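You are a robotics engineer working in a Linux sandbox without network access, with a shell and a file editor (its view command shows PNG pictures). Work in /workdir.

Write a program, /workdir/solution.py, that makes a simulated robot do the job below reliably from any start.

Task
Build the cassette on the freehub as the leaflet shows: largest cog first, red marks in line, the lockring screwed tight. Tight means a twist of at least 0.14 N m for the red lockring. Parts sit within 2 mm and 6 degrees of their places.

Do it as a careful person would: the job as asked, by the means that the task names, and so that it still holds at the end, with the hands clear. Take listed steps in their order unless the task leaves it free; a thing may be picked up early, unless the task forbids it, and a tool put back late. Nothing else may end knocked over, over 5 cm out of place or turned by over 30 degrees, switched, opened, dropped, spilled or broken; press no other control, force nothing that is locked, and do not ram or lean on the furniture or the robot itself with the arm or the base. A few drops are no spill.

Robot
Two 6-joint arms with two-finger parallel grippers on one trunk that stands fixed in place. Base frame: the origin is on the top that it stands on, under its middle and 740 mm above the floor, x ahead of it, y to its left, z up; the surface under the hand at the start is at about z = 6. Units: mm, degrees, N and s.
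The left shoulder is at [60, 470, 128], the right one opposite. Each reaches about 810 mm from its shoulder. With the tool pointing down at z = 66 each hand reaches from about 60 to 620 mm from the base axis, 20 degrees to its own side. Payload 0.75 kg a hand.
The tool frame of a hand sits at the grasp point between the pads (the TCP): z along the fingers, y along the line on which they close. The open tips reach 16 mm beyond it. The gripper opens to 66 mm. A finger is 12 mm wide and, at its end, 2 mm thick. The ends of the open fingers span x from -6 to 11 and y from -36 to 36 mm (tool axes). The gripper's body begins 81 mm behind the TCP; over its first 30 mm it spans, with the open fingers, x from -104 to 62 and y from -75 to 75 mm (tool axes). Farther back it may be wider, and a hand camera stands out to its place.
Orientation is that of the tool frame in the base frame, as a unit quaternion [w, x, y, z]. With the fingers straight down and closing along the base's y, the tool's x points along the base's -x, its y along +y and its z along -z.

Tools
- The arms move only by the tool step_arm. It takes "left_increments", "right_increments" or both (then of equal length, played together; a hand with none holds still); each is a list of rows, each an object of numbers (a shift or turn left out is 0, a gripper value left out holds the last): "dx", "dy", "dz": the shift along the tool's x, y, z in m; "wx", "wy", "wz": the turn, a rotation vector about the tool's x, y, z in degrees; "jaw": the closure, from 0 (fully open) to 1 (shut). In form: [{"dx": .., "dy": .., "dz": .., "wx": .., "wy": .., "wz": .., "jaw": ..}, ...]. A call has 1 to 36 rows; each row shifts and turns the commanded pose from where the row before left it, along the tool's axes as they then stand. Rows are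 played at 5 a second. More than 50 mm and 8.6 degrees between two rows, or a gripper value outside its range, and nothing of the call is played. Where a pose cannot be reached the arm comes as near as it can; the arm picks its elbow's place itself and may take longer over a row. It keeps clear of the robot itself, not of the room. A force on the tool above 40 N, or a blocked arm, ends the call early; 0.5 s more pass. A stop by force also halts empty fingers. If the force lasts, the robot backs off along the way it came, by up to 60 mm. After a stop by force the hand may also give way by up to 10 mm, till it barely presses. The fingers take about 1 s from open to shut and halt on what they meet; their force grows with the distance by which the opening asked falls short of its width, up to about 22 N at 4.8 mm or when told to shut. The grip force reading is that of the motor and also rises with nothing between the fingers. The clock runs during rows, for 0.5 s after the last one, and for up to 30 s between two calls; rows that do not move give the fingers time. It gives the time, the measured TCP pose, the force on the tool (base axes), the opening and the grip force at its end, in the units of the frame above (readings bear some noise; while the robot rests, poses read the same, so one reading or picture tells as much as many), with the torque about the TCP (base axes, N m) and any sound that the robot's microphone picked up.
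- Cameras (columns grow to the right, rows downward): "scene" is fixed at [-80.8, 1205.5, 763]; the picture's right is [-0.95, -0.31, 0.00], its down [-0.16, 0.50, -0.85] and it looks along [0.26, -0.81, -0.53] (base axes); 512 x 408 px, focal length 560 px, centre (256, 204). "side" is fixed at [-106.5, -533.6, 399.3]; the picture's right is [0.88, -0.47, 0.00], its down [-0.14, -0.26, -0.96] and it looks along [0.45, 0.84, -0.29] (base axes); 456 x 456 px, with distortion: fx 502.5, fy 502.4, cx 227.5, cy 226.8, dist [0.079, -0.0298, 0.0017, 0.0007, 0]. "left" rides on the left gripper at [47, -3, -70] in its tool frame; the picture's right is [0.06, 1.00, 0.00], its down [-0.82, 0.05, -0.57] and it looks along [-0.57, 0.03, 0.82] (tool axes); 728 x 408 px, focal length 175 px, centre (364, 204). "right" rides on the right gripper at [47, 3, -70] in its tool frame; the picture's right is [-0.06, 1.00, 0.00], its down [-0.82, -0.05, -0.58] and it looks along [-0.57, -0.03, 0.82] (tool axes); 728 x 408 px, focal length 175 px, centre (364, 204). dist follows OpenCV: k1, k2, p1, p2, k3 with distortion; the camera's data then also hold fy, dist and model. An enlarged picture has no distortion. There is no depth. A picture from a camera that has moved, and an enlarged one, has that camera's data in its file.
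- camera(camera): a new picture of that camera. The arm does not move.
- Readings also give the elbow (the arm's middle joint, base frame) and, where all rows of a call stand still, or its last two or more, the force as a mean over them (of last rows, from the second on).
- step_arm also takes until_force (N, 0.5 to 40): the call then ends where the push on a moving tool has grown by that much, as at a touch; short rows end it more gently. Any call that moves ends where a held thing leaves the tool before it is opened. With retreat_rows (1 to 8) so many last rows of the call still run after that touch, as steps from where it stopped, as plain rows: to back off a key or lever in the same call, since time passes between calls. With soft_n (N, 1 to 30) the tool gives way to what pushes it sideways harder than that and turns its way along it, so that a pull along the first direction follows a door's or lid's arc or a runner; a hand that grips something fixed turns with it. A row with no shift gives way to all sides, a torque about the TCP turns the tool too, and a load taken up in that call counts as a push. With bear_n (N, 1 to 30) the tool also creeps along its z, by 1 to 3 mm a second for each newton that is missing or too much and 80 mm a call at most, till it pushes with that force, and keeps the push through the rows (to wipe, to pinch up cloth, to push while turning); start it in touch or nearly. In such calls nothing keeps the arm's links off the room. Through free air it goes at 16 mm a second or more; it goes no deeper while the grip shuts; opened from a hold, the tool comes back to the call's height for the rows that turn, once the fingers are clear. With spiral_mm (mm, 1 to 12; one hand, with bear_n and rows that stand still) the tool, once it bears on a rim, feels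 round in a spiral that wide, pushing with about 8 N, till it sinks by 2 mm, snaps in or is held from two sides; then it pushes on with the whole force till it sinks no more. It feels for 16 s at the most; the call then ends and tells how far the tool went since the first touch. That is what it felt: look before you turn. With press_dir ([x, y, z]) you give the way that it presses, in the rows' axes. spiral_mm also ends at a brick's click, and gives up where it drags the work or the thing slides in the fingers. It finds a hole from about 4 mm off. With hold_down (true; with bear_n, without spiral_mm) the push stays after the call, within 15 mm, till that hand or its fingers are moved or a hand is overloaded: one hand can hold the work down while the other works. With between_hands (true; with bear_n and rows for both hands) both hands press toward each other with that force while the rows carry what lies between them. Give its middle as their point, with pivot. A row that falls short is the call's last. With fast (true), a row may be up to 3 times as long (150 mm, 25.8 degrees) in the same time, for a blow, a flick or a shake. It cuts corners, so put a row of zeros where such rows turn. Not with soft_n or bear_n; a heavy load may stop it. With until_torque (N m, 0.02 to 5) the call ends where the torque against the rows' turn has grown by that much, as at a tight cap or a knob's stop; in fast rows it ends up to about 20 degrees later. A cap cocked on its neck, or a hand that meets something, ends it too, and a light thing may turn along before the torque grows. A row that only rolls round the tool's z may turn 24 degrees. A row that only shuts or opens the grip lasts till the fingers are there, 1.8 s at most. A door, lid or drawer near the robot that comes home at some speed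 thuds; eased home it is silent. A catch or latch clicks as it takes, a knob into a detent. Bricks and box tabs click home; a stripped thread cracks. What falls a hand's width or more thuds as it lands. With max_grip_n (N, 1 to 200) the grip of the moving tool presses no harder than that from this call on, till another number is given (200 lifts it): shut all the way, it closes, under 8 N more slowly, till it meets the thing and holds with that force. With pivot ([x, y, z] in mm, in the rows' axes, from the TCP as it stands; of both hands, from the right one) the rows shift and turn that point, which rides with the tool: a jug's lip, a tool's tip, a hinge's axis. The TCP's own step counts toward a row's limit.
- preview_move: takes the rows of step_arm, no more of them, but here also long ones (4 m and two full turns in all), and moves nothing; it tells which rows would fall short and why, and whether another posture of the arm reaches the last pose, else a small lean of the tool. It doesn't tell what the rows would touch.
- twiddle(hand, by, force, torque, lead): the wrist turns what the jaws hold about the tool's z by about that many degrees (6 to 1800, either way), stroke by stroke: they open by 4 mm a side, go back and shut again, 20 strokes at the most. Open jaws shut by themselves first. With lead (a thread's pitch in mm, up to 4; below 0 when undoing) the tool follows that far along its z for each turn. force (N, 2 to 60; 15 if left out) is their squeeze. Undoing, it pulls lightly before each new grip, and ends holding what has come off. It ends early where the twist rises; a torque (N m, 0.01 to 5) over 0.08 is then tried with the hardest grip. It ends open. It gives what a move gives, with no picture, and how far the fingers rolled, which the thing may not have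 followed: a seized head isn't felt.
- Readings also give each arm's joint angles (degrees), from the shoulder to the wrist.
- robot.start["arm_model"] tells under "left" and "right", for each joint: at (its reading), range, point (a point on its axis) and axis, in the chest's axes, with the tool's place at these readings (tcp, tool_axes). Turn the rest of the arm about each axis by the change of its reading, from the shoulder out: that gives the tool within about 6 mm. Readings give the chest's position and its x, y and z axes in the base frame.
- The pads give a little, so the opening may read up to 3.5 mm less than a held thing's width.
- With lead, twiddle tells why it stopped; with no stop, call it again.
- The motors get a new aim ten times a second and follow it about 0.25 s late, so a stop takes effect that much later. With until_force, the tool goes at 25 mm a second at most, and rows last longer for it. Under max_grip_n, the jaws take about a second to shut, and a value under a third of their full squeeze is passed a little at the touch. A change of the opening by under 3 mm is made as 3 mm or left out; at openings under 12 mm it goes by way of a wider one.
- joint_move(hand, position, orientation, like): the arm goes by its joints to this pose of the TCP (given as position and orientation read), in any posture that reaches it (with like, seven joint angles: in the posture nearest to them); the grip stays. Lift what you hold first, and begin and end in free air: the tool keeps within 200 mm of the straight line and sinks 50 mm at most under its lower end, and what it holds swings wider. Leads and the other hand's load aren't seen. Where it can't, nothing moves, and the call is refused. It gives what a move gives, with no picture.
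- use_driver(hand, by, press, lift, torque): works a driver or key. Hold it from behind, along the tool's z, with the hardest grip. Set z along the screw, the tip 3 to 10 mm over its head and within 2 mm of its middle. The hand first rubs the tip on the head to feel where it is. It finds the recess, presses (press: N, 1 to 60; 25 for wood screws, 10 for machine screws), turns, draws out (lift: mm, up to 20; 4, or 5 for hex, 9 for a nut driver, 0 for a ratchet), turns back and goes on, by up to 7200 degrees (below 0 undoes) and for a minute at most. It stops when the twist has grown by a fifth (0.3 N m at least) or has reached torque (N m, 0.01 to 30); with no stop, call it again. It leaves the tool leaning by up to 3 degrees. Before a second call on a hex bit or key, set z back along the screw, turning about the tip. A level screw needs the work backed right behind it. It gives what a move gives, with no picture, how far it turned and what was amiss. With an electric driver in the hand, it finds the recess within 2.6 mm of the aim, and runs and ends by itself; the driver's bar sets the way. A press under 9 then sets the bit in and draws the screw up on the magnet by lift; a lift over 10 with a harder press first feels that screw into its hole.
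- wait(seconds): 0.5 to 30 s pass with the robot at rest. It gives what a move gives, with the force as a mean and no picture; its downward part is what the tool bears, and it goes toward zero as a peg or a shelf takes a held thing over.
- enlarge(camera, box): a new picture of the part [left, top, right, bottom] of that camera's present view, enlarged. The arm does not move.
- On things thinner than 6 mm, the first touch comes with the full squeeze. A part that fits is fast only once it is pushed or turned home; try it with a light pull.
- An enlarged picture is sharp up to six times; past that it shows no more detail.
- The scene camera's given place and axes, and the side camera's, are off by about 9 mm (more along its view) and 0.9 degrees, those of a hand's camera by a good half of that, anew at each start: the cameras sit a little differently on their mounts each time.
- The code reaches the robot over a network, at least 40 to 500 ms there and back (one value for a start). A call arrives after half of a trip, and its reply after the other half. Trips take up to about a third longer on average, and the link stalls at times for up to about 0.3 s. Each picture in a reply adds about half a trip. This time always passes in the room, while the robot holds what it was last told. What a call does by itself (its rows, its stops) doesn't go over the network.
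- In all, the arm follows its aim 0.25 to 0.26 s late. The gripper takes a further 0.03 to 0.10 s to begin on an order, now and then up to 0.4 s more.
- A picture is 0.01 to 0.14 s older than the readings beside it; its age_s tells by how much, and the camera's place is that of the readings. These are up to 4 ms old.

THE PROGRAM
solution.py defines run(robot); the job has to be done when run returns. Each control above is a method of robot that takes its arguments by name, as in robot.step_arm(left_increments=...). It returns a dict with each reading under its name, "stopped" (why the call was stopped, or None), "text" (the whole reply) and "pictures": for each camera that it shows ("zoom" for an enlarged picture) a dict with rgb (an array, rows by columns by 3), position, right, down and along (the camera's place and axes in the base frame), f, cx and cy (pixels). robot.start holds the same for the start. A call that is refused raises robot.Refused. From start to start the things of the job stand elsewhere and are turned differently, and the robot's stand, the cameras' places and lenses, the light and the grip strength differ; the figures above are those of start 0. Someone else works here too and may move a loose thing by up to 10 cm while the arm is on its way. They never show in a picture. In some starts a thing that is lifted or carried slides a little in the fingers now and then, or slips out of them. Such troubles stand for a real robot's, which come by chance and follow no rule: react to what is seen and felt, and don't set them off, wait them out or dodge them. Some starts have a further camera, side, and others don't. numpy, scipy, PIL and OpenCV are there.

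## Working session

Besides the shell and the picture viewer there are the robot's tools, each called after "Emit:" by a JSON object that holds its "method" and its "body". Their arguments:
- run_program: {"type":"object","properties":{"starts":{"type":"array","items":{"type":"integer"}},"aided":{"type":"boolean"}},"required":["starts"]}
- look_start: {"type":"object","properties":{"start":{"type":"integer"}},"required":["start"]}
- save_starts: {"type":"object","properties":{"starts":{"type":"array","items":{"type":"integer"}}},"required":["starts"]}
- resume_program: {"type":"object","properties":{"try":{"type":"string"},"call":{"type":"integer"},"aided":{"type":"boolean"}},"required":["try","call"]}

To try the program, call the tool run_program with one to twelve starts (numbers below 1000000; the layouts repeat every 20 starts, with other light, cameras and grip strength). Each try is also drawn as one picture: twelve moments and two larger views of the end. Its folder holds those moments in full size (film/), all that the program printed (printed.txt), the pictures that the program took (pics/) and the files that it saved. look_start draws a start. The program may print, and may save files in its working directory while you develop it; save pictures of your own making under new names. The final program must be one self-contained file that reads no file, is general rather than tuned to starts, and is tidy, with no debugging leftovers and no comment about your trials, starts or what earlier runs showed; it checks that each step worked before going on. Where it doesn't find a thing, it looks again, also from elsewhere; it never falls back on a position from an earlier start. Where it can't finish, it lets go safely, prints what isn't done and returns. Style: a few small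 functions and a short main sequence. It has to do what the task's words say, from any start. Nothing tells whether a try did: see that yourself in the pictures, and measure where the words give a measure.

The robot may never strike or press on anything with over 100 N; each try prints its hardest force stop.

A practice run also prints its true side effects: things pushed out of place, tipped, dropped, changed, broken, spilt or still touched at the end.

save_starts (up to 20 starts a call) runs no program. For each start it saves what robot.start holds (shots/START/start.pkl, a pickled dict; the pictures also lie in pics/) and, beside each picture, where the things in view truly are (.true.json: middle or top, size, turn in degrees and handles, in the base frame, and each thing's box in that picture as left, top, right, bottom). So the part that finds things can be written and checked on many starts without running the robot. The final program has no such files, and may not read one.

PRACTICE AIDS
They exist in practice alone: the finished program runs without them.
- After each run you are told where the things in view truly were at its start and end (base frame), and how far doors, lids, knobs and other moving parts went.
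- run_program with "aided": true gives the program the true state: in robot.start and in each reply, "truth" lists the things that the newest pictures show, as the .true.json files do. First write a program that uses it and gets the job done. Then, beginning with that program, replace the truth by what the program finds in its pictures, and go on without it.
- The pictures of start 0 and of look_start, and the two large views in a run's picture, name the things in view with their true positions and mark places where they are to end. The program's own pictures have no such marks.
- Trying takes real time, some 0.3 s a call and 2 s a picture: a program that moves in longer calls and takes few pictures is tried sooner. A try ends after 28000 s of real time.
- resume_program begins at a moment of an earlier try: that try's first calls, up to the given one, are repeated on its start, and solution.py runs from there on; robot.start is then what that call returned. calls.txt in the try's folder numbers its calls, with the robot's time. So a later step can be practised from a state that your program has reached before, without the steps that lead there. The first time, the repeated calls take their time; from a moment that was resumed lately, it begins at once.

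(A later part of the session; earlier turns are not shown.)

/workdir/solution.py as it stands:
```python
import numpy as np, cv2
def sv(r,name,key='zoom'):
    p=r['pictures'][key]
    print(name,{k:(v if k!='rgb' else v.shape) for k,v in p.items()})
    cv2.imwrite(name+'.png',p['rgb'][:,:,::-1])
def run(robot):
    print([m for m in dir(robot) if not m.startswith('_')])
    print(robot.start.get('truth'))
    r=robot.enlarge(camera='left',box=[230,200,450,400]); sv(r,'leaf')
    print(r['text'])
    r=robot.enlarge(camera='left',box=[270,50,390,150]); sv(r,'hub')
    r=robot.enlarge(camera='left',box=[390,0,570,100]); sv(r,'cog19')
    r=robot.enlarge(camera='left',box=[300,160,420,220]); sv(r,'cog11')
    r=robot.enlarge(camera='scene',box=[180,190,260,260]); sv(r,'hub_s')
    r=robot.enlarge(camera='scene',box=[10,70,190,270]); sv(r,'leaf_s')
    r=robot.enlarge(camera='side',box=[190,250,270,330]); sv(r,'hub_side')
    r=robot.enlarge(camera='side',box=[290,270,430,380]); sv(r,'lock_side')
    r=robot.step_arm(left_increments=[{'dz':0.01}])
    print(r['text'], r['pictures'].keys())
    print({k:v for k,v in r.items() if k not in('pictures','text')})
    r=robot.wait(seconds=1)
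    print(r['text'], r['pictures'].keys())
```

```bash
cd /workdir; ls -R runs/002_start0; cat runs/002_start0/calls.txt; cut -c1-900 runs/002_start0/printed.txt
```

```text
runs/002_start0:
calls.txt
cog11.png
cog19.png
film
film.png
hub.png
hub_s.png
hub_side.png
leaf.png
leaf_s.png
lock_side.png
pics
printed.txt
solution.py

runs/002_start0/film:
00_0s.png
01_0s.png
02_0s.png
03_0s.png
04_0s.png
05_0s.png
06_4s.png
07_4s.png
08_4s.png
09_4s.png
10_4s.png
11_4s.png

runs/002_start0/pics:
000_left.json
000_left.png
000_right.json
000_right.png
000_scene.json
000_scene.png
000_side.json
000_side.png
001_zoom.json
001_zoom.png
002_zoom.json
002_zoom.png
003_zoom.json
003_zoom.png
004_zoom.json
004_zoom.png
005_zoom.json
005_zoom.png
006_zoom.json
006_zoom.png
007_zoom.json
007_zoom.png
008_zoom.json
008_zoom.png
1 0.1 s enlarge
2 0.3 s enlarge
3 0.5 s enlarge
4 0.7 s enlarge
5 0.9 s enlarge
6 1.1 s enlarge
7 1.3 s enlarge
8 1.6 s enlarge
9 2.5 s step_arm
10 4.1 s wait
['Refused', 'start']
[{'name': 'gold base shim', 'centre': [295.0, 30.0, 21.0], 'size': [41.0, 42.0, 2.0], 'yaw': -90.0, 'tilt': 0, 'foot_top_z': [20.0, 22.0]}, {'name': 'nineteen-tooth cog', 'centre': [245.0, 355.0, 21.0], 'size': [79.0, 80.0, 2.0], 'yaw': -98.0, 'tilt': 0, 'foot_top_z': [20.0, 22.0]}, {'name': 'black cog spacer', 'centre': [225.0, 100.0, 21.0], 'size': [41.0, 42.0, 3.0], 'yaw': -90.0, 'tilt': 0, 'foot_top_z': [20.0, 23.0]}, {'name': 'eighteen-tooth cog', 'centre': [455.0, 145.0, 21.0], 'size': [75.0, 76.0, 2.0], 'yaw': -91.0, 'tilt': 0, 'foot_top_z': [20.0, 22.0]}, {'name': 'black cog spacer', 'centre': [225.0, 30.0, 21.0], 'size': [41.0, 42.0, 3.0], 'yaw': -90.0, 'tilt': 0, 'foot_top_z': [20.0, 23.0]}, {'name': 'seventeen-tooth cog', 'centre': [350.0, 465.0, 21.0], 'size': [71.0, 72.0,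 2.0], 'yaw': -84.0, 'tilt': 0, 'foot_top_z': [20.0, 22.0]}, {'name': 'black cog spacer', 'centre': [225.
leaf {'position': array([280.8, 258.4, 311. ]), 'right': array([-0.0572,  0.9983,  0.0074]), 'down': array([0.8245, 0.043 , 0.5641]), 'along': array([ 0.563 ,  0.0383, -0.8256]), 'f': 357.6, 'cx': 413.0, 'cy': 8.2, 'age_s': 0.029, 'rgb': (408, 728, 3)}
2.04 times; it has an f, cx and cy of its own
hub {'position': array([280.8, 258.4, 310.9]), 'right': array([-0.0571,  0.9983,  0.0071]), 'down': array([0.8244, 0.0431, 0.5643]), 'along': array([ 0.5632,  0.0381, -0.8255]), 'f': 715.2, 'cx': 502.7, 'cy': 628.3, 'age_s': 0.017, 'rgb': (408, 728, 3)}
cog19 {'position': array([280.9, 258.3, 310.9]), 'right': array([-0.0572,  0.9983,  0.0067]), 'down': array([0.8242, 0.0434, 0.5646]), 'along': array([ 0.5635,  0.0378, -0.8253]), 'f': 709.0, 'cx': -105.2, 'cy': 825.1, 'age_s': 0.018, 'rgb': (408, 728, 3)}
cog11 {'position': array([280.8, 258.3, 310.9]), 'right': array([-0.0572,  0.9983,  0.0067]), 'down': array([0.8242, 0.0434, 0.5646]), 'along': array([ 0.5635,  0.0378, -0.8253]), 'f': 1063.4, 'cx': 388.3, 'cy': 288.9, 'age_s': 0.039, 'rgb': (408, 728, 3)}
hub_s {'position': array([ -80.8, 1205.5,  763. ]), 'right': array([-0.9502, -0.3118,  0.    ]), 'down': array([-0.1648,  0.5023, -0.8489]), 'along': array([ 0.2646, -0.8066, -0.5286]), 'f': 3266.8, 'cx': 465.8, 'cy': 81.6, 'age_s': 0.03, 'rgb': (408, 512, 3)}
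leaf_s {'position': array([ -80.8, 1205.5,  763. ]), 'right': array([-0.9502, -0.3118,  0.    ]), 'down': array([-0.1648,  0.5023, -0.8489]), 'along': array([ 0.2646, -0.8066, -0.5286]), 'f': 1143.4, 'cx': 522.2, 'cy': 273.4, 'age_s': 0.041, 'rgb': (408, 512, 3)}
hub_side {'position': array([-106.5, -533.6,  399.3]), 'right': array([ 0.8807, -0.4737,  0.    ]), 'down': array([-0.1383, -0.2571, -0.9564]), 'along': array([ 0.4531,  0.8423, -0.292 ]), 'f': 2866.6, 'cx': 213.9, 'cy': -131.4, 'age_s': 0.03, 'rgb': (456, 456, 3)}
lock_side {'position': array([-106.5, -533.6,  399.3]), 'right': array([ 0.8807, -0.4737,  0.    ]), 'down': array([-0.1383, -0.2571, -0.9564]), 'along': array([ 0.4531,  0.8423, -0.292 ]), 'f': 1660.8, 'cx': -204.6, 'cy': -93.1, 'age_s': 0.018, 'rgb': (456, 456, 3)}
time: 2.5
left_position: [326.4, 261.4, 232.1]
left_orientation: [-0.006, 0.001, 1.0, 0.003]
left_wrist_force: [6.1, -4.6, 4.5]
left_wrist_torque: [0.23, 0.11, -0.03]
left_finger_gap: 66.0
left_finger_force: 0.1
left_joint angles: [38.0, -3.5, 0.0, 93.3, 0.2, 90.9, 37.8]
left_elbow: [91.9, 445.0, 431.1]
right_position: [349.1, -54.2, 237.3]
right_orientation: [-0.006, -0.002, 1.0, -0.008]
right_wrist_force: [6.3, 9.2, 5.2]
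right_wrist_torque: [-0.27, 0.04, -0.03]
right_finger_gap: 66.0
right_finger_force: 0.0
right_joint angles: [55.2, 37.6, 0.0, 31.4, 0.1, 112.1, 54.9]
right_elbow: [191.9, -280.9, 329.1]
left joints allow a turn about the tool's z of: [210.0, -130.0]
chest position: [0.1, 0.0, 128.0]
chest axes: [[1.0, 0.0, 0.0], [0.0, 1.0, 0.0], [0.0, 0.0, 1.0]] dict_keys([])
{'stopped': None, 'time': 2.5, 'left_position': [326.4, 261.4, 232.1], 'left_orientation': [-0.006, 0.001, 1.0, 0.003], 'left_wrist_force': [6.1, -4.6, 4.5], 'left_wrist_torque': [0.23, 0.11, -0.03], 'left_finger_gap': 66.0, 'left_finger_force': 0.1, 'left_joint angles': [38.0, -3.5, 0.0, 93.3, 0.2, 90.9, 37.8], 'left_elbow': [91.9, 445.0, 431.1], 'right_position': [349.1, -54.2, 237.3], 'right_orientation': [-0.006, -0.002, 1.0, -0.008], 'right_wrist_force': [6.3, 9.2, 5.2], 'right_wrist_torque': [-0.27, 0.04, -0.03], 'right_finger_gap': 66.0, 'right_finger_force': 0.0, 'right_joint angles': [55.2, 37.6, 0.0, 31.4, 0.1, 112.1, 54.9], 'right_elbow': [191.9, -280.9, 329.1], "left joints allow a turn about the tool's z of": [210.0, -130.0], 'chest position': [0.1, 0.0, 128.0], 'chest axes': [[1.0, 0.0, 0.0], [0.0, 1.0, 0.0], [0.0, 0.0, 1.0]], 'truth': [{'name': 'gold base shim', 'centre': 
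time: 4.1
left_position: [326.3, 261.4, 231.7]
left_orientation: [-0.006, 0.001, 1.0, 0.003]
left_wrist_force: [5.6, -4.1, 4.7]
left_mean force: [5.96, -4.54, 4.69]
left_wrist_torque: [0.21, 0.18, 0.0]
left_finger_gap: 66.0
left_finger_force: 0.1
left_joint angles: [38.0, -3.5, 0.0, 93.4, 0.2, 90.9, 37.8]
left_elbow: [91.9, 445.0, 431.1]
right_position: [349.1, -54.2, 237.3]
right_orientation: [-0.006, -0.002, 1.0, -0.007]
right_wrist_force: [6.3, 9.3, 3.8]
right_mean force: [6.02, 9.33, 4.88]
right_wrist_torque: [-0.23, 0.08, -0.03]
right_finger_gap: 66.0
right_finger_force: 0.0
right_joint angles: [55.2, 37.6, 0.0, 31.4, 0.1, 112.1, 54.9]
right_elbow: [190.9, -281.0, 329.1]
chest position: [0.1, 0.0, 128.0]
chest axes: [[1.0, 0.0, 0.0], [0.0, 1.0, 0.0], [0.0, 0.0, 1.0]] dict_keys([])
```

```bash
cd /workdir/runs/002_start0; python3 - <<'E'
import cv2, numpy as np
r=lambda n: cv2.imread(n+'.png')
a=np.vstack([np.hstack([cv2.rotate(r('leaf'),cv2.ROTATE_180),r('hub')]),np.hstack([r('cog19'),r('cog11')])])
cv2.imwrite('/workdir/view/a.png',a)
b=np.hstack([cv2.resize(r(n),None,fx=456/r(n).shape[0],fy=456/r(n).shape[0]) for n in ['hub_s','hub_side','lock_side']])
cv2.imwrite('/workdir/view/b.png',b)
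E
```

```text
(no output)
```

View /workdir/view/a.png

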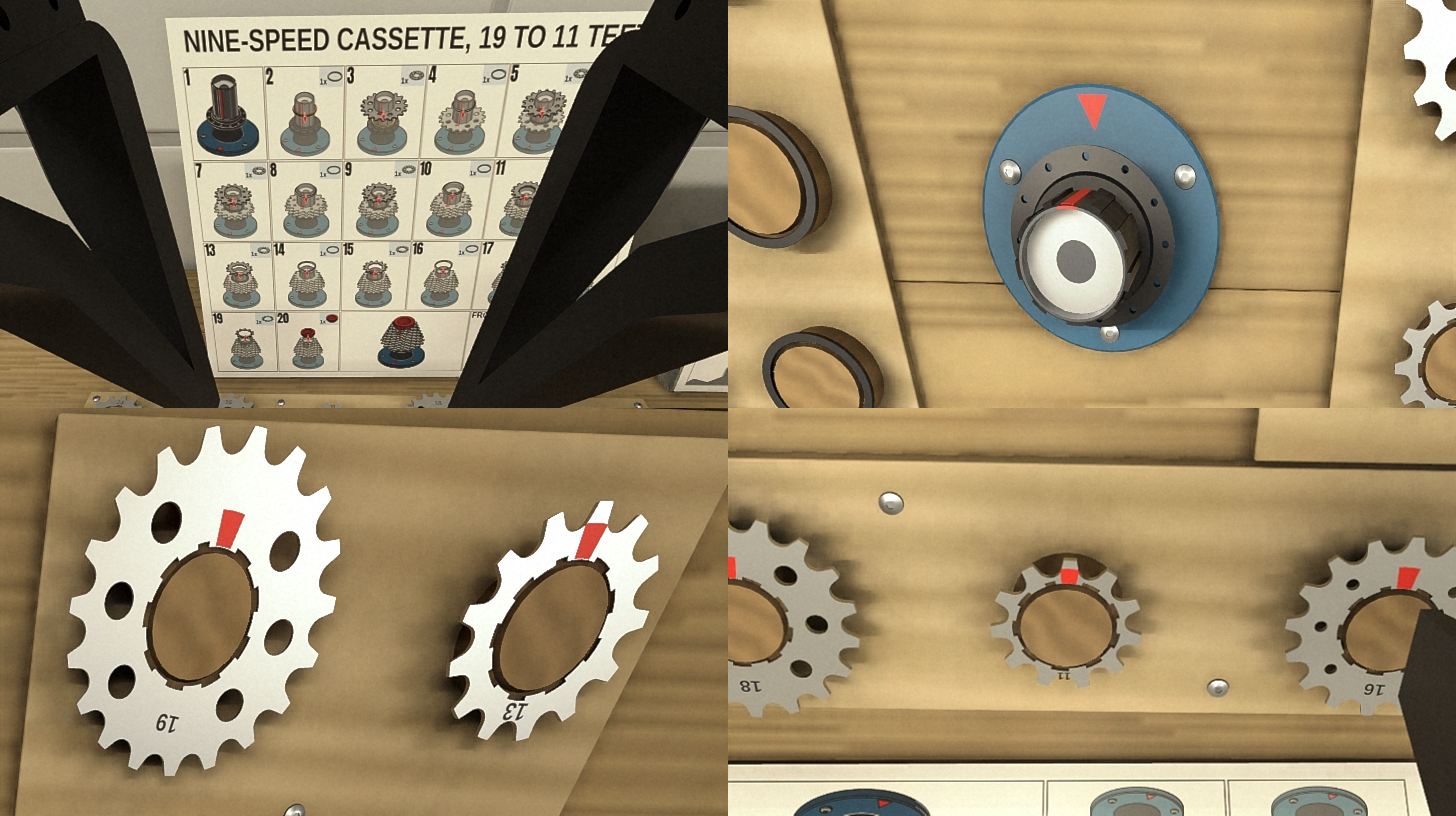

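View /workdir/view/b.png

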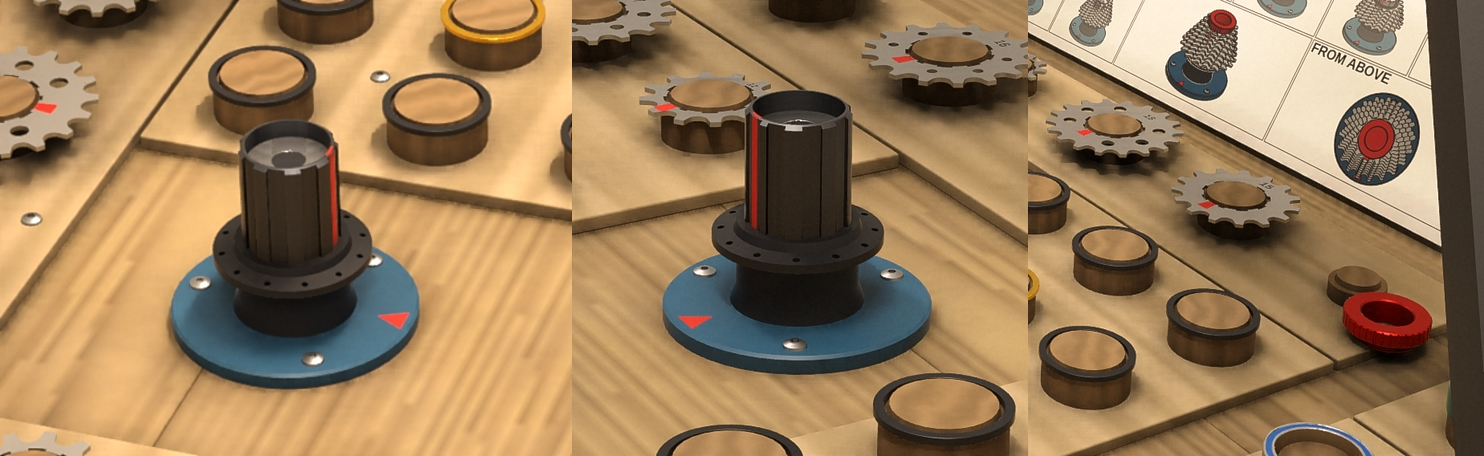

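View /workdir/runs/002_start0/film.png

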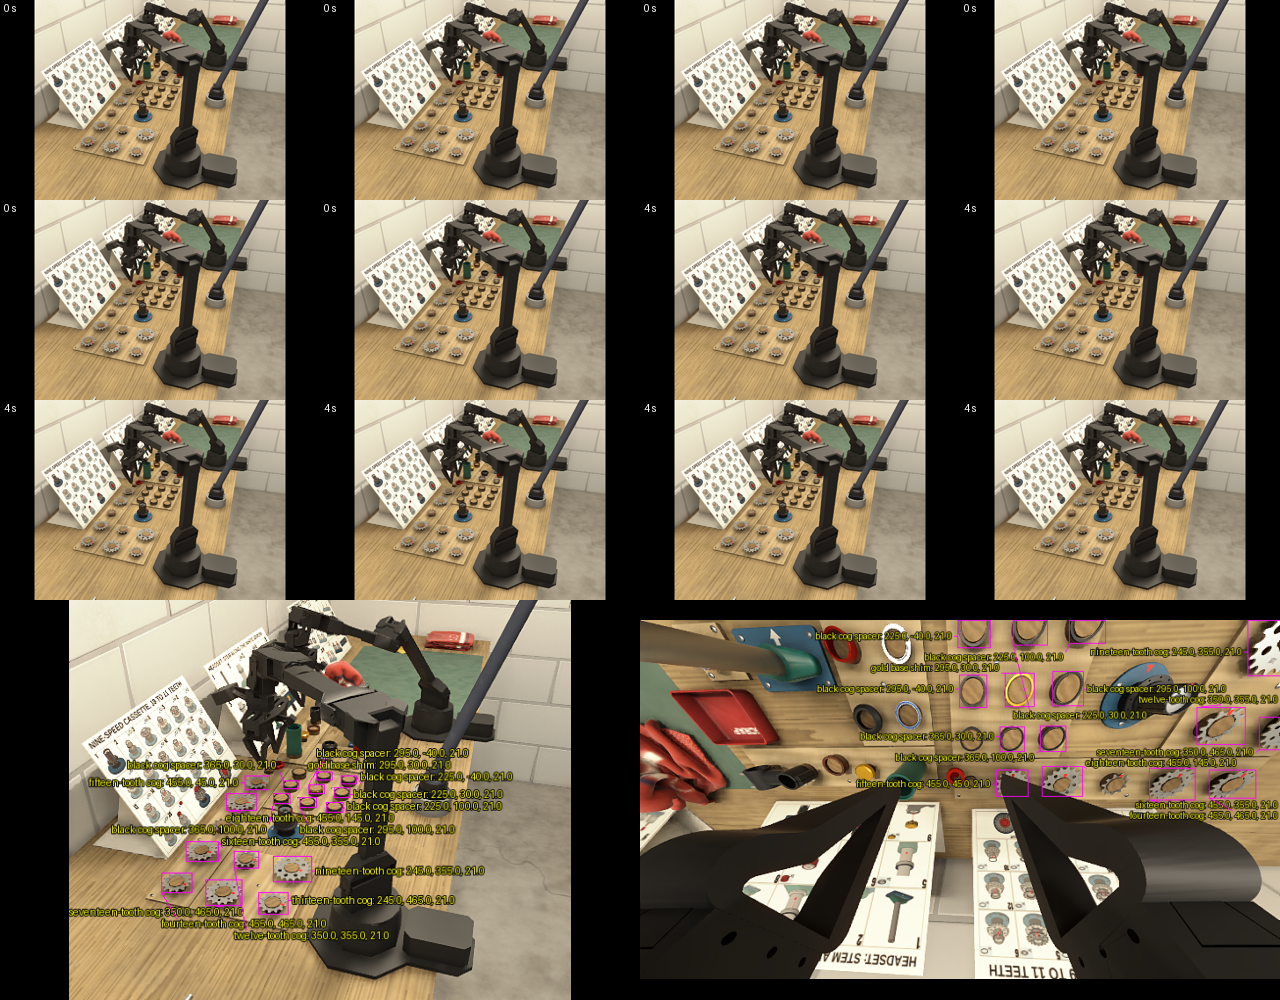

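```bash
cd /workdir; mkdir -p dev; cat > dev/base.py <<'E'
import numpy as np, cv2, pickle, time
from scipy.spatial.transform import Rotation as Rot
np.set_printoptions(precision=2, suppress=True, linewidth=200)
DOWN=np.diag([-1.,1,-1])
def Rz(a): return Rot.from_euler('z',a,degrees=True).as_matrix()
def rv(v): return Rot.from_rotvec(v,degrees=True).as_matrix()
def tov(R): return Rot.from_matrix(R).as_rotvec(degrees=True)
def quat(q): return Rot.from_quat([q[1],q[2],q[3],q[0]]).as_matrix()
LOG=[]
class Arm:
    def __init__(s,robot,side):
        s.robot=robot; s.side=side; s.take(robot.start); s.cp=s.p.copy(); s.cR=s.R.copy()
    def take(s,r):
        s.r=r
        if s.side+'_position' in r:
            s.p=np.array(r[s.side+'_position']); s.R=quat(r[s.side+'_orientation']); s.F=np.array(r[s.side+'_wrist_force']); s.T=np.array(r[s.side+'_wrist_torque'])
            s.gap=r[s.side+'_finger_gap']; s.gf=r[s.side+'_finger_force']; s.q=np.array(r[s.side+'_joint angles'])
        return r
    def rows(s,p,R,step=30,turn=8,jaw=None):
        d=np.array(p,float)-s.cp; w=tov(s.cR.T@R)
        n=max(1,int(np.ceil(max(np.linalg.norm(d)/step,np.linalg.norm(w)/turn))))
        out=[]
        for i in range(n):
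            t=s.cR.T@d/n/1000
            row=dict(dx=t[0],dy=t[1],dz=t[2],wx=w[0]/n,wy=w[1]/n,wz=w[2]/n)
            if jaw is not None: row['jaw']=jaw
            out.append({k:float(v) for k,v in row.items()}); s.cR=s.cR@rv(w/n)
        s.cp=np.array(p,float)
        return out
    def play(s,rows,**kw):
        for i in range(0,len(rows),36):
            r=s.take(s.robot.step_arm(**{s.side+'_increments':rows[i:i+36]},**kw))
            if r['stopped']: print('STOP',r['stopped']); break
        return r
    def go(s,p,R=None,step=30,jaw=None,still=1,**kw):
        R=s.cR.copy() if R is None else R
        return s.play(s.rows(p,R,step,jaw=jaw)+[{'dx':0.}]*still,**kw)
    def show(s,tag=''):
        print(tag,'t',s.r.get('time'),'cmd',s.cp,'p',s.p,'err',s.p-s.cp,'rot',tov(s.R@s.cR.T),'F',s.F,'T',s.T,'gap',s.gap,s.gf,'q',s.q)
    def pic(s,name,cam=None,box=None):
        cam=cam or s.side
        r=s.robot.camera(camera=cam) if box is None else s.robot.enlarge(camera=cam,box=[int(b) for b in box])
        p=r['pictures'][cam if box is None else 'zoom']
        s.take(r)
        cv2.imwrite(name+'.png',p['rgb'][:,:,::-1])
        pickle.dump(dict(pic=p,p=s.p,R=s.R,cp=s.cp,cR=s.cR,q=s.q,gap=s.gap,truth=r.get('truth')),open(name+'.pkl','wb'))
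        return p
def proj(pic,X):
    d=np.asarray(X,float)-pic['position']
    z=d@pic['along']
    return np.stack([pic['cx']+pic['f']*(d@pic['right'])/z,pic['cy']+pic['f']*(d@pic['down'])/z],-1)
def boxat(pic,X,half):
    u=proj(pic,X); z=(np.asarray(X)-pic['position'])@pic['along']; h=half*pic['f']/z
    H,W=pic['rgb'].shape[:2]
    return [max(0,u[0]-h),max(0,u[1]-h),min(W,u[0]+h),min(H,u[1]+h)]
E
cat > dev/e1.py <<'E'
def run(robot):
    import os
    print(os.getcwd(), os.path.exists('/workdir/dev/base.py'))
    L=Arm(robot,'left'); S=robot.start['pictures']
    t0=time.time()
    p=L.pic('l0'); print(L.r.keys(), time.time()-t0)
    L.pic('leaf1',box=[330,290,450,400]); L.pic('leaf2',box=[240,290,360,400]); L.pic('leaf3',box=[280,210,440,300])
    L.pic('fing_side','side',boxat(S['side'],L.p+[0,0,20],60))
    L.go([300,240,150],DOWN); L.show('hub150'); print(time.time()-t0)
    p=L.pic('h150'); L.pic('h150z',box=boxat(p,[300,230,50],50))
    L.go([300,240,110],DOWN); L.show('hub110')
    p=L.pic('h110'); L.pic('h110z',box=boxat(p,[300,230,60],40))
    L.pic('h110_side','side',boxat(S['side'],L.p-[0,0,20],70))
    L.pic('h110_scene','scene',boxat(S['scene'],L.p-[0,0,20],70))
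    L.go([245,355,110],DOWN); L.go([245,355,60],DOWN); L.show('c19')
    p=L.pic('c60'); L.pic('c60z',box=boxat(p,[245,355,21],45))
    L.pic('c60_side','side',boxat(S['side'],L.p-[0,0,20],60))
    L.pic('c60_scene','scene',boxat(S['scene'],L.p-[0,0,20],60))
    L.go([245,355,100],DOWN,jaw=1.0,still=5); L.show('shut')
    p=L.pic('shut'); L.pic('shutz',box=[300,150,430,230])
    L.pic('shut_side','side',boxat(S['side'],L.p,40))
    L.pic('shut_scene','scene',boxat(S['scene'],L.p,50))
    for ax in range(3):
        for d in [1,1,1,1,1,1,-1,-1,-1,-1,-1,-1]:
            v=np.zeros(3); v[ax]=d
            L.go(L.cp+v); L.show('step')
    print(time.time()-t0)
E
cat dev/base.py dev/e1.py > solution.py
```

```text
(no output)
```

Emit:
{"method": "run_program", "body": {"starts": [0]}}

```text
start 0: the program ran to its end; ended at 49 s after 60 calls; force stops 0; side effects: none; picture: runs/003_start0/film.png
truly, at the start (base frame, mm): gold base shim middle [295.0, 30.0, 21.0], turned -90.0 degrees; nineteen-tooth cog middle [245.0, 355.0, 21.0], turned -98.0 degrees; black cog spacer middle [225.0, 100.0, 21.0], turned -90.0 degrees; eighteen-tooth cog middle [455.0, 145.0, 21.0], turned -91.0 degrees; black cog spacer middle [225.0, 30.0, 21.0], turned -90.0 degrees; seventeen-tooth cog middle [350.0, 465.0, 21.0], turned -84.0 degrees; black cog spacer middle [225.0, -40.0, 21.0], turned -90.0 degrees; sixteen-tooth cog middle [455.0, 355.0, 21.0], turned -94.0 degrees; black cog spacer middle [295.0, 100.0, 21.0], turned -90.0 degrees; fifteen-tooth cog middle [455.0, 45.0, 21.0], turned -87.0 degrees; black cog spacer middle [295.0, -40.0, 21.0], turned -90.0 degrees; fourteen-tooth cog middle [455.0, 465.0, 21.0], turned -97.0 degrees; black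 cog spacer middle [365.0, 100.0, 21.0], turned -90.0 degrees; thirteen-tooth cog middle [245.0, 465.0, 21.0], turned -90.0 degrees; black cog spacer middle [365.0, 30.0, 21.0], turned -90.0 degrees; twelve-tooth cog middle [350.0, 355.0, 21.0], turned -83.0 degrees
truly, at the end (base frame, mm): gold base shim middle [295.0, 30.0, 21.0], turned -90.0 degrees; nineteen-tooth cog middle [245.0, 355.0, 21.0], turned -98.0 degrees; black cog spacer middle [225.0, 100.0, 21.0], turned -90.0 degrees; eighteen-tooth cog middle [455.0, 145.0, 21.0], turned -91.0 degrees; black cog spacer middle [225.0, 30.0, 21.0], turned -90.0 degrees; seventeen-tooth cog middle [350.0, 465.0, 21.0], turned -84.0 degrees; black cog spacer middle [225.0, -40.0, 21.0], turned -90.0 degrees; sixteen-tooth cog middle [455.0, 355.0, 21.0], turned -94.0 degrees; black cog spacer middle [295.0, 100.0, 21.0], turned -90.0 degrees; fifteen-tooth cog middle [455.0, 45.0, 21.0], turned -87.0 degrees; black cog spacer middle [295.0, -40.0, 21.0], turned -90.0 degrees; fourteen-tooth cog middle [455.0, 465.0, 21.0], turned -97.0 degrees; black cog spacer middle [365.0, 100.0, 21.0], turned -90.0 degrees; thirteen-tooth cog middle [245.0, 465.0, 21.0], turned -90.0 degrees; black cog spacer middle [365.0, 30.0, 21.0], turned -90.0 degrees; twelve-tooth cog middle [350.0, 355.0, 21.0], turned -83.0 degrees
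 [-4.1  3.9 -1.3] T [0.  0.1 0. ] gap 0.0 15.8 q [ 31.7 -21.5   0.  137.    0.1  64.4  31.5]
step t 37.8 cmd [245. 355. 101.] p [244.6 356.  100.2] err [-0.4  1.  -0.8] rot [-0.11 -0.11 -0.11] F [-2.1  2.2 -2.6] T [-0.16 -0.25  0.01] gap 0.0 15.5 q [ 31.7 -21.4   0.  136.9   0.1  64.4  31.5]
step t 38.8 cmd [245. 355. 102.] p [243.9 356.  100.3] err [-1.1  1.  -1.7] rot [ 0.    0.   -0.11] F [-3.2  2.7 -5.2] T [-0.17 -0.21  0.  ] gap 0.0 15.6 q [ 31.8 -21.5   0.  136.9   0.1  64.6  31.6]
step t 39.9 cmd [245. 355. 103.] p [244.6 355.7 101.5] err [-0.4  0.7 -1.5] rot [ 0.    0.   -0.11] F [-3.6  2.6 -3.9] T [-0.14 -0.21  0.  ] gap 0.0 17.0 q [ 31.8 -21.5   0.  136.7   0.1  64.8  31.6]
step t 40.9 cmd [245. 355. 104.] p [243.8 356.1 101.9] err [-1.2  1.1 -2.1] rot [ 0.11  0.34 -0.11] F [-0.7  0.6 -6.6] T [-0.17 -0.18  0.  ] gap 0.0 15.7 q [ 31.8 -21.5   0.  136.6   0.   65.2  31.6]
step t 41.9 cmd [245. 355. 105.] p [244.1 355.8 102.8] err [-0.9  0.8 -2.2] rot [ 0.23  0.34 -0.11] F [-1.   0.9 -6.3] T [-0.19 -0.2   0.01] gap 0.0 16.0 q [ 31.8 -21.5   0.  136.4   0.   65.4  31.6]
step t 43.0 cmd [245. 355. 106.] p [243.7 355.7 103.6] err [-1.3  0.7 -2.4] rot [ 0.23  0.46 -0.11] F [-0.7  0.8 -6.3] T [-0.15 -0.21  0.06] gap 0.0 16.1 q [ 31.9 -21.5   0.  136.2   0.   65.8  31.7]
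step t 44.0 cmd [245. 355. 105.] p [243.9 355.6 103.8] err [-1.1  0.6 -1.2] rot [ 0.23  0.46 -0.11] F [ 0.3  0.7 -1.5] T [ 0.12  0.27 -0.02] gap 0.0 16.4 q [ 31.9 -21.5   0.  136.2   0.   65.8  31.7]
step t 45.0 cmd [245. 355. 104.] p [244.6 355.2 103.9] err [-0.4  0.2 -0.1] rot [ 0.11  0.23 -0.11] F [ 0.1  0.8 -2.1] T [ 0.14  0.23 -0.01] gap 0.0 16.5 q [ 31.9 -21.5   0.  136.2   0.   65.6  31.7]
step t 46.1 cmd [245. 355. 103.] p [245.9 354.2 104. ] err [ 0.9 -0.8  1. ] rot [-0.11 -0.23 -0.11] F [ 1.  -1.7  2.1] T [0.11 0.23 0.  ] gap 0.0 16.4 q [ 31.9 -21.5   0.  136.2   0.   65.1  31.7]
step t 47.1 cmd [245. 355. 102.] p [245.8 354.3 103.9] err [ 0.8 -0.7  1.9] rot [-0.11 -0.23 -0.11] F [ 2.2 -0.9  2.5] T [0.1  0.25 0.03] gap 0.0 15.6 q [ 31.9 -21.5   0.  136.2   0.   65.1  31.7]
step t 48.1 cmd [245. 355. 101.] p [246.3 354.  103.7] err [ 1.3 -1.   2.7] rot [-0.34 -0.34 -0.23] F [ 1.  -0.4  3.4] T [0.1  0.27 0.  ] gap 0.0 16.2 q [ 31.9 -21.5   0.  136.2   0.   64.8  31.7]
step t 49.2 cmd [245. 355. 100.] p [246.8 353.7 103.5] err [ 1.8 -1.3  3.5] rot [-0.34 -0.57 -0.23] F [ 1.4 -1.   4.4] T [0.08 0.24 0.03] gap 0.0 15.8 q [ 31.9 -21.5   0.  136.3   0.   64.6  31.7]
27.160958290100098
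```

```bash
cd /workdir/runs/003_start0; cut -c1-215 printed.txt | head -36; cat > /workdir/dev/grid.py <<'E'
import sys, cv2, numpy as np
# grid.py out cols height files...
out,k,h=sys.argv[1],int(sys.argv[2]),int(sys.argv[3])
ims=[]
for f in sys.argv[4:]:
    rot=f.endswith('@'); f=f.rstrip('@')
    im=cv2.imread(f if f.endswith('.png') or f.endswith('.jpg') else f+'.png')
    if rot: im=cv2.rotate(im,cv2.ROTATE_180)
    im=cv2.resize(im,None,fx=h/im.shape[0],fy=h/im.shape[0],interpolation=cv2.INTER_AREA if h<im.shape[0] else cv2.INTER_CUBIC)
    cv2.putText(im,f.split('/')[-1][:28],(3,14),0,0.5,(255,0,255),1); ims.append(im[:h])
rows=[np.hstack(ims[i:i+k]) for i in range(0,len(ims),k)]
W=max(r.shape[1] for r in rows)
cv2.imwrite('/workdir/view/'+out+'.png',np.vstack([np.pad(r,((0,0),(0,W-r.shape[1]),(0,0))) for r in rows]))
E
python3 ../../dev/grid.py a 2 408 leaf1@ leaf2@ leaf3@ h110 h110z c60z shut shutz;  python3 ../../dev/grid.py b 3 456 fing_side h110_side c60_side shut_side c60_scene shut_scene
```

```text
/workdir/runs/003_start0 True
dict_keys(['stopped', 'text', 'taken', 'pictures']) 0.8089947700500488
hub150 t 2.6 cmd [300. 240. 150.] p [300.7 240.1 153.1] err [0.7 0.1 3.1] rot [-0.34 -0.46  0.11] F [ 0.8 -0.2  4.7] T [ 0.1   0.24 -0.01] gap 66.0 0.1 q [ 43.7  -3.4   0.  108.5   0.   74.5  43.8]
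4.66202187538147
hub110 t 4.3 cmd [300. 240. 110.] p [300.5 239.8 114.7] err [ 0.5 -0.2  4.7] rot [-0.34 -0.46  0.11] F [-0.3 -1.6  5.4] T [0.09 0.26 0.06] gap 66.0 0.0 q [ 43.8  -1.    0.  113.5  -0.1  67.   43.8]
c19 t 8.1 cmd [245. 355.  60.] p [244.8 353.7  63.3] err [-0.2 -1.3  3.3] rot [-0.34 -0.57 -0.11] F [ 2.  -0.4  5.4] T [ 0.18  0.22 -0.01] gap 66.0 0.0 q [ 32.2 -17.1   0.  141.5  -0.1  55.   32.2]
shut t 10.9 cmd [245. 355. 100.] p [241.6 355.4  96.1] err [-3.4  0.4 -3.9] rot [ 0.23  0.46 -0.11] F [ 2.2 -0.3 -7.4] T [-0.23 -0.16  0.06] gap 0.0 16.1 q [ 32.1 -21.    0.  137.4   0.1  64.2  31.9]
step t 12.8 cmd [246. 355. 100.] p [242.5 355.2  97. ] err [-3.5  0.2 -3. ] rot [ 0.23  0.34 -0.11] F [ 0.4 -1.1 -7.4] T [-0.18 -0.17  0.09] gap 0.0 16.1 q [ 32.1 -21.    0.  137.3   0.1  64.2  31.9]
step t 13.8 cmd [247. 355. 100.] p [243.2 354.8  98. ] err [-3.8 -0.2 -2. ] rot [ 0.11  0.23 -0.23] F [-4.1  1.5 -4.7] T [-0.06  0.02  0.07] gap 0.0 15.7 q [ 32.  -21.    0.  137.1   0.1  64.2  31.7]
step t 14.9 cmd [248. 355. 100.] p [244.2 355.4  98.1] err [-3.8  0.4 -1.9] rot [ 0.11  0.23 -0.23] F [-4.1  1.6 -2.6] T [0.   0.09 0.07] gap 0.0 16.5 q [ 31.8 -21.    0.  137.    0.1  64.2  31.5]
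step t 15.9 cmd [249. 355. 100.] p [246.2 355.7  99.2] err [-2.8  0.7 -0.8] rot [ 0.    0.   -0.23] F [-7.5  4.1 -1.5] T [0.01 0.11 0.05] gap 0.0 16.1 q [ 31.5 -20.9   0.  136.7   0.1  64.2  31.3]
step t 16.9 cmd [250. 355. 100.] p [247.7 354.6 100.1] err [-2.3 -0.4  0.1] rot [-0.11 -0.11 -0.23] F [-6.1  3.3 -2.2] T [-0.18 -0.17  0.04] gap 0.0 15.7 q [ 31.5 -20.8   0.  136.4   0.1  64.2  31.2]
step t 18.0 cmd [251. 355. 100.] p [248.4 355.4  99.2] err [-2.6  0.4 -0.8] rot [ 0.    0.11 -0.23] F [-6.6  2.8 -1.7] T [0.06 0.19 0.03] gap 0.0 16.0 q [ 31.3 -20.4   0.  136.3   0.1  64.3  31. ]
step t 19.0 cmd [250. 355. 100.] p [248.6 355.4  99.3] err [-1.4  0.4 -0.7] rot [ 0.    0.11 -0.23] F [-3.4  1.9 -2.4] T [0.   0.08 0.01] gap 0.0 15.6 q [ 31.2 -20.4   0.  136.3   0.1  64.2  31. ]
step t 20.0 cmd [249. 355. 100.] p [248.7 355.3  99.4] err [-0.3  0.3 -0.6] rot [ 0.    0.   -0.11] F [-0.5  0.2 -2.2] T [-0.05  0.    0.02] gap 0.0 16.1 q [ 31.2 -20.4   0.  136.3   0.1  64.2  31. ]
step t 21.1 cmd [248. 355. 100.] p [248.8 355.3  99.4] err [ 0.8  0.3 -0.6] rot [ 0.    0.   -0.11] F [ 5.  -1.4 -1.4] T [-0.14 -0.13  0.02] gap 0.0 15.6 q [ 31.2 -20.4   0.  136.3   0.1  64.2  31.1]
step t 22.1 cmd [247. 355. 100.] p [248.4 354.8  99.6] err [ 1.4 -0.2 -0.4] rot [ 0.    0.   -0.11] F [ 6.7 -2.8 -1.4] T [-0.12 -0.14 -0.02] gap 0.0 15.6 q [ 31.4 -20.5   0.  136.3   0.1  64.2  31.2]
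step t 23.1 cmd [246. 355. 100.] p [248.4 354.8 100. ] err [ 2.4 -0.2  0. ] rot [-0.11 -0.11 -0.11] F [ 8.4 -4.  -2.2] T [-0.15 -0.16  0.  ] gap 0.0 15.6 q [ 31.4 -20.6   0.  136.3   0.1  64.2  31.2]
step t 24.2 cmd [245. 355. 100.] p [247.5 354.2 100.6] err [ 2.5 -0.8  0.6] rot [-0.11 -0.11 -0.11] F [ 8.8 -3.7 -0.2] T [-0.19 -0.18 -0.01] gap 0.0 16.3 q [ 31.6 -20.8   0.  136.3   0.1  64.3  31.4]
step t 25.2 cmd [245. 356. 100.] p [246.7 354.7 100.5] err [ 1.7 -1.3  0.5] rot [-0.11 -0.23 -0.23] F [ 5.9 -5.  -0.5] T [-0.1  -0.13  0.05] gap 0.0 16.1 q [ 31.6 -21.    0.  136.5   0.1  64.3  31.4]
step t 26.2 cmd [245. 357. 100.] p [246.5 355.4 100.4] err [ 1.5 -1.6  0.4] rot [-0.11 -0.23 -0.23] F [ 8.3 -5.7 -1.3] T [-0.1  -0.14  0.03] gap 0.0 16.0 q [ 31.5 -21.1   0.  136.6   0.1  64.3  31.2]
step t 27.3 cmd [245. 358. 100.] p [246.7 356.  100.5] err [ 1.7 -2.   0.5] rot [-0.11 -0.23 -0.23] F [ 7.3 -6.1 -1. ] T [-0.16 -0.14  0.07] gap 0.0 16.4 q [ 31.4 -21.2   0.  136.7   0.1  64.3  31.1]
step t 28.4 cmd [245. 359. 100.] p [246.5 356.7 100.5] err [ 1.5 -2.3  0.5] rot [-0.11 -0.23 -0.23] F [ 7.8 -6.6  0.4] T [-0.11 -0.17  0.06] gap 0.0 15.8 q [ 31.2 -21.2   0.  136.7   0.1  64.3  31. ]
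step t 29.5 cmd [245. 360. 100.] p [246.5 357.4 100.5] err [ 1.5 -2.6  0.5] rot [-0.11 -0.23 -0.23] F [ 8.9 -5.4  0.4] T [-0.12 -0.16 -0.01] gap 0.0 16.3 q [ 31.1 -21.3   0.  136.8   0.1  64.3  30.8]
step t 30.5 cmd [245. 361. 100.] p [246.4 358.1 100.4] err [ 1.4 -2.9  0.4] rot [-0.11 -0.23 -0.23] F [ 7.5 -6.4 -0.5] T [-0.13 -0.14  0.03] gap 0.0 15.7 q [ 30.9 -21.4   0.  136.9   0.1  64.3  30.6]
step t 31.6 cmd [245. 360. 100.] p [246.2 358.3 100.3] err [ 1.2 -1.7  0.3] rot [-0.11 -0.23 -0.23] F [ 6.3 -4.7 -0.9] T [-0.15 -0.16  0.03] gap 0.0 16.0 q [ 30.9 -21.5   0.  136.9   0.1  64.3  30.6]
step t 32.6 cmd [245. 359. 100.] p [246.1 358.3 100.3] err [ 1.1 -0.7  0.3] rot [-0.11 -0.23 -0.23] F [ 4.8 -1.7  0.3] T [-0.08 -0.04  0.  ] gap 0.0 15.8 q [ 30.9 -21.5   0.  136.9   0.1  64.4  30.6]
step t 33.6 cmd [245. 358. 100.] p [245.6 357.7 100.2] err [ 0.6 -0.3  0.2] rot [-0.11 -0.23 -0.11] F [ 4.  -0.9 -0.7] T [-0.06  0.   -0.01] gap 0.0 16.1 q [ 31.1 -21.5   0.  137.    0.1  64.4  30.9]
step t 34.7 cmd [245. 357. 100.] p [245.1 357.  100.2] err [0.1 0.  0.2] rot [-0.11 -0.23 -0.11] F [ 1.8  0.1 -1. ] T [-0.07  0.    0.  ] gap 0.0 16.5 q [ 31.4 -21.5   0.  137.    0.1  64.4  31.2]
step t 35.7 cmd [245. 356. 100.] p [244.8 356.6 100.3] err [-0.2  0.6  0.3] rot [-0.11 -0.23 -0.11] F [-0.8  1.6  0.7] T [-0.03  0.03  0.02] gap 0.0 15.6 q [ 31.6 -21.5   0.  137.    0.1  64.4  31.4]
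step t 36.7 cmd [245. 355. 100.] p [244.5 356.1 100.1] err [-0.5  1.1  0.1] rot [-0.11 -0.11 -0.11] F [-4.1  3.9 -1.3] T [0.  0.1 0. ] gap 0.0 15.8 q [ 31.7 -21.5   0.  137.    0.1  64.4  31.5]
step t 37.8 cmd [245. 355. 101.] p [244.6 356.  100.2] err [-0.4  1.  -0.8] rot [-0.11 -0.11 -0.11] F [-2.1  2.2 -2.6] T [-0.16 -0.25  0.01] gap 0.0 15.5 q [ 31.7 -21.4   0.  136.9   0.1  64.4  31.5]
step t 38.8 cmd [245. 355. 102.] p [243.9 356.  100.3] err [-1.1  1.  -1.7] rot [ 0.    0.   -0.11] F [-3.2  2.7 -5.2] T [-0.17 -0.21  0.  ] gap 0.0 15.6 q [ 31.8 -21.5   0.  136.9   0.1  64.6  31.6]
step t 39.9 cmd [245. 355. 103.] p [244.6 355.7 101.5] err [-0.4  0.7 -1.5] rot [ 0.    0.   -0.11] F [-3.6  2.6 -3.9] T [-0.14 -0.21  0.  ] gap 0.0 17.0 q [ 31.8 -21.5   0.  136.7   0.1  64.8  31.6]
step t 40.9 cmd [245. 355. 104.] p [243.8 356.1 101.9] err [-1.2  1.1 -2.1] rot [ 0.11  0.34 -0.11] F [-0.7  0.6 -6.6] T [-0.17 -0.18  0.  ] gap 0.0 15.7 q [ 31.8 -21.5   0.  136.6   0.   65.2  31.6]
step t 41.9 cmd [245. 355. 105.] p [244.1 355.8 102.8] err [-0.9  0.8 -2.2] rot [ 0.23  0.34 -0.11] F [-1.   0.9 -6.3] T [-0.19 -0.2   0.01] gap 0.0 16.0 q [ 31.8 -21.5   0.  136.4   0.   65.4  31.6]
```

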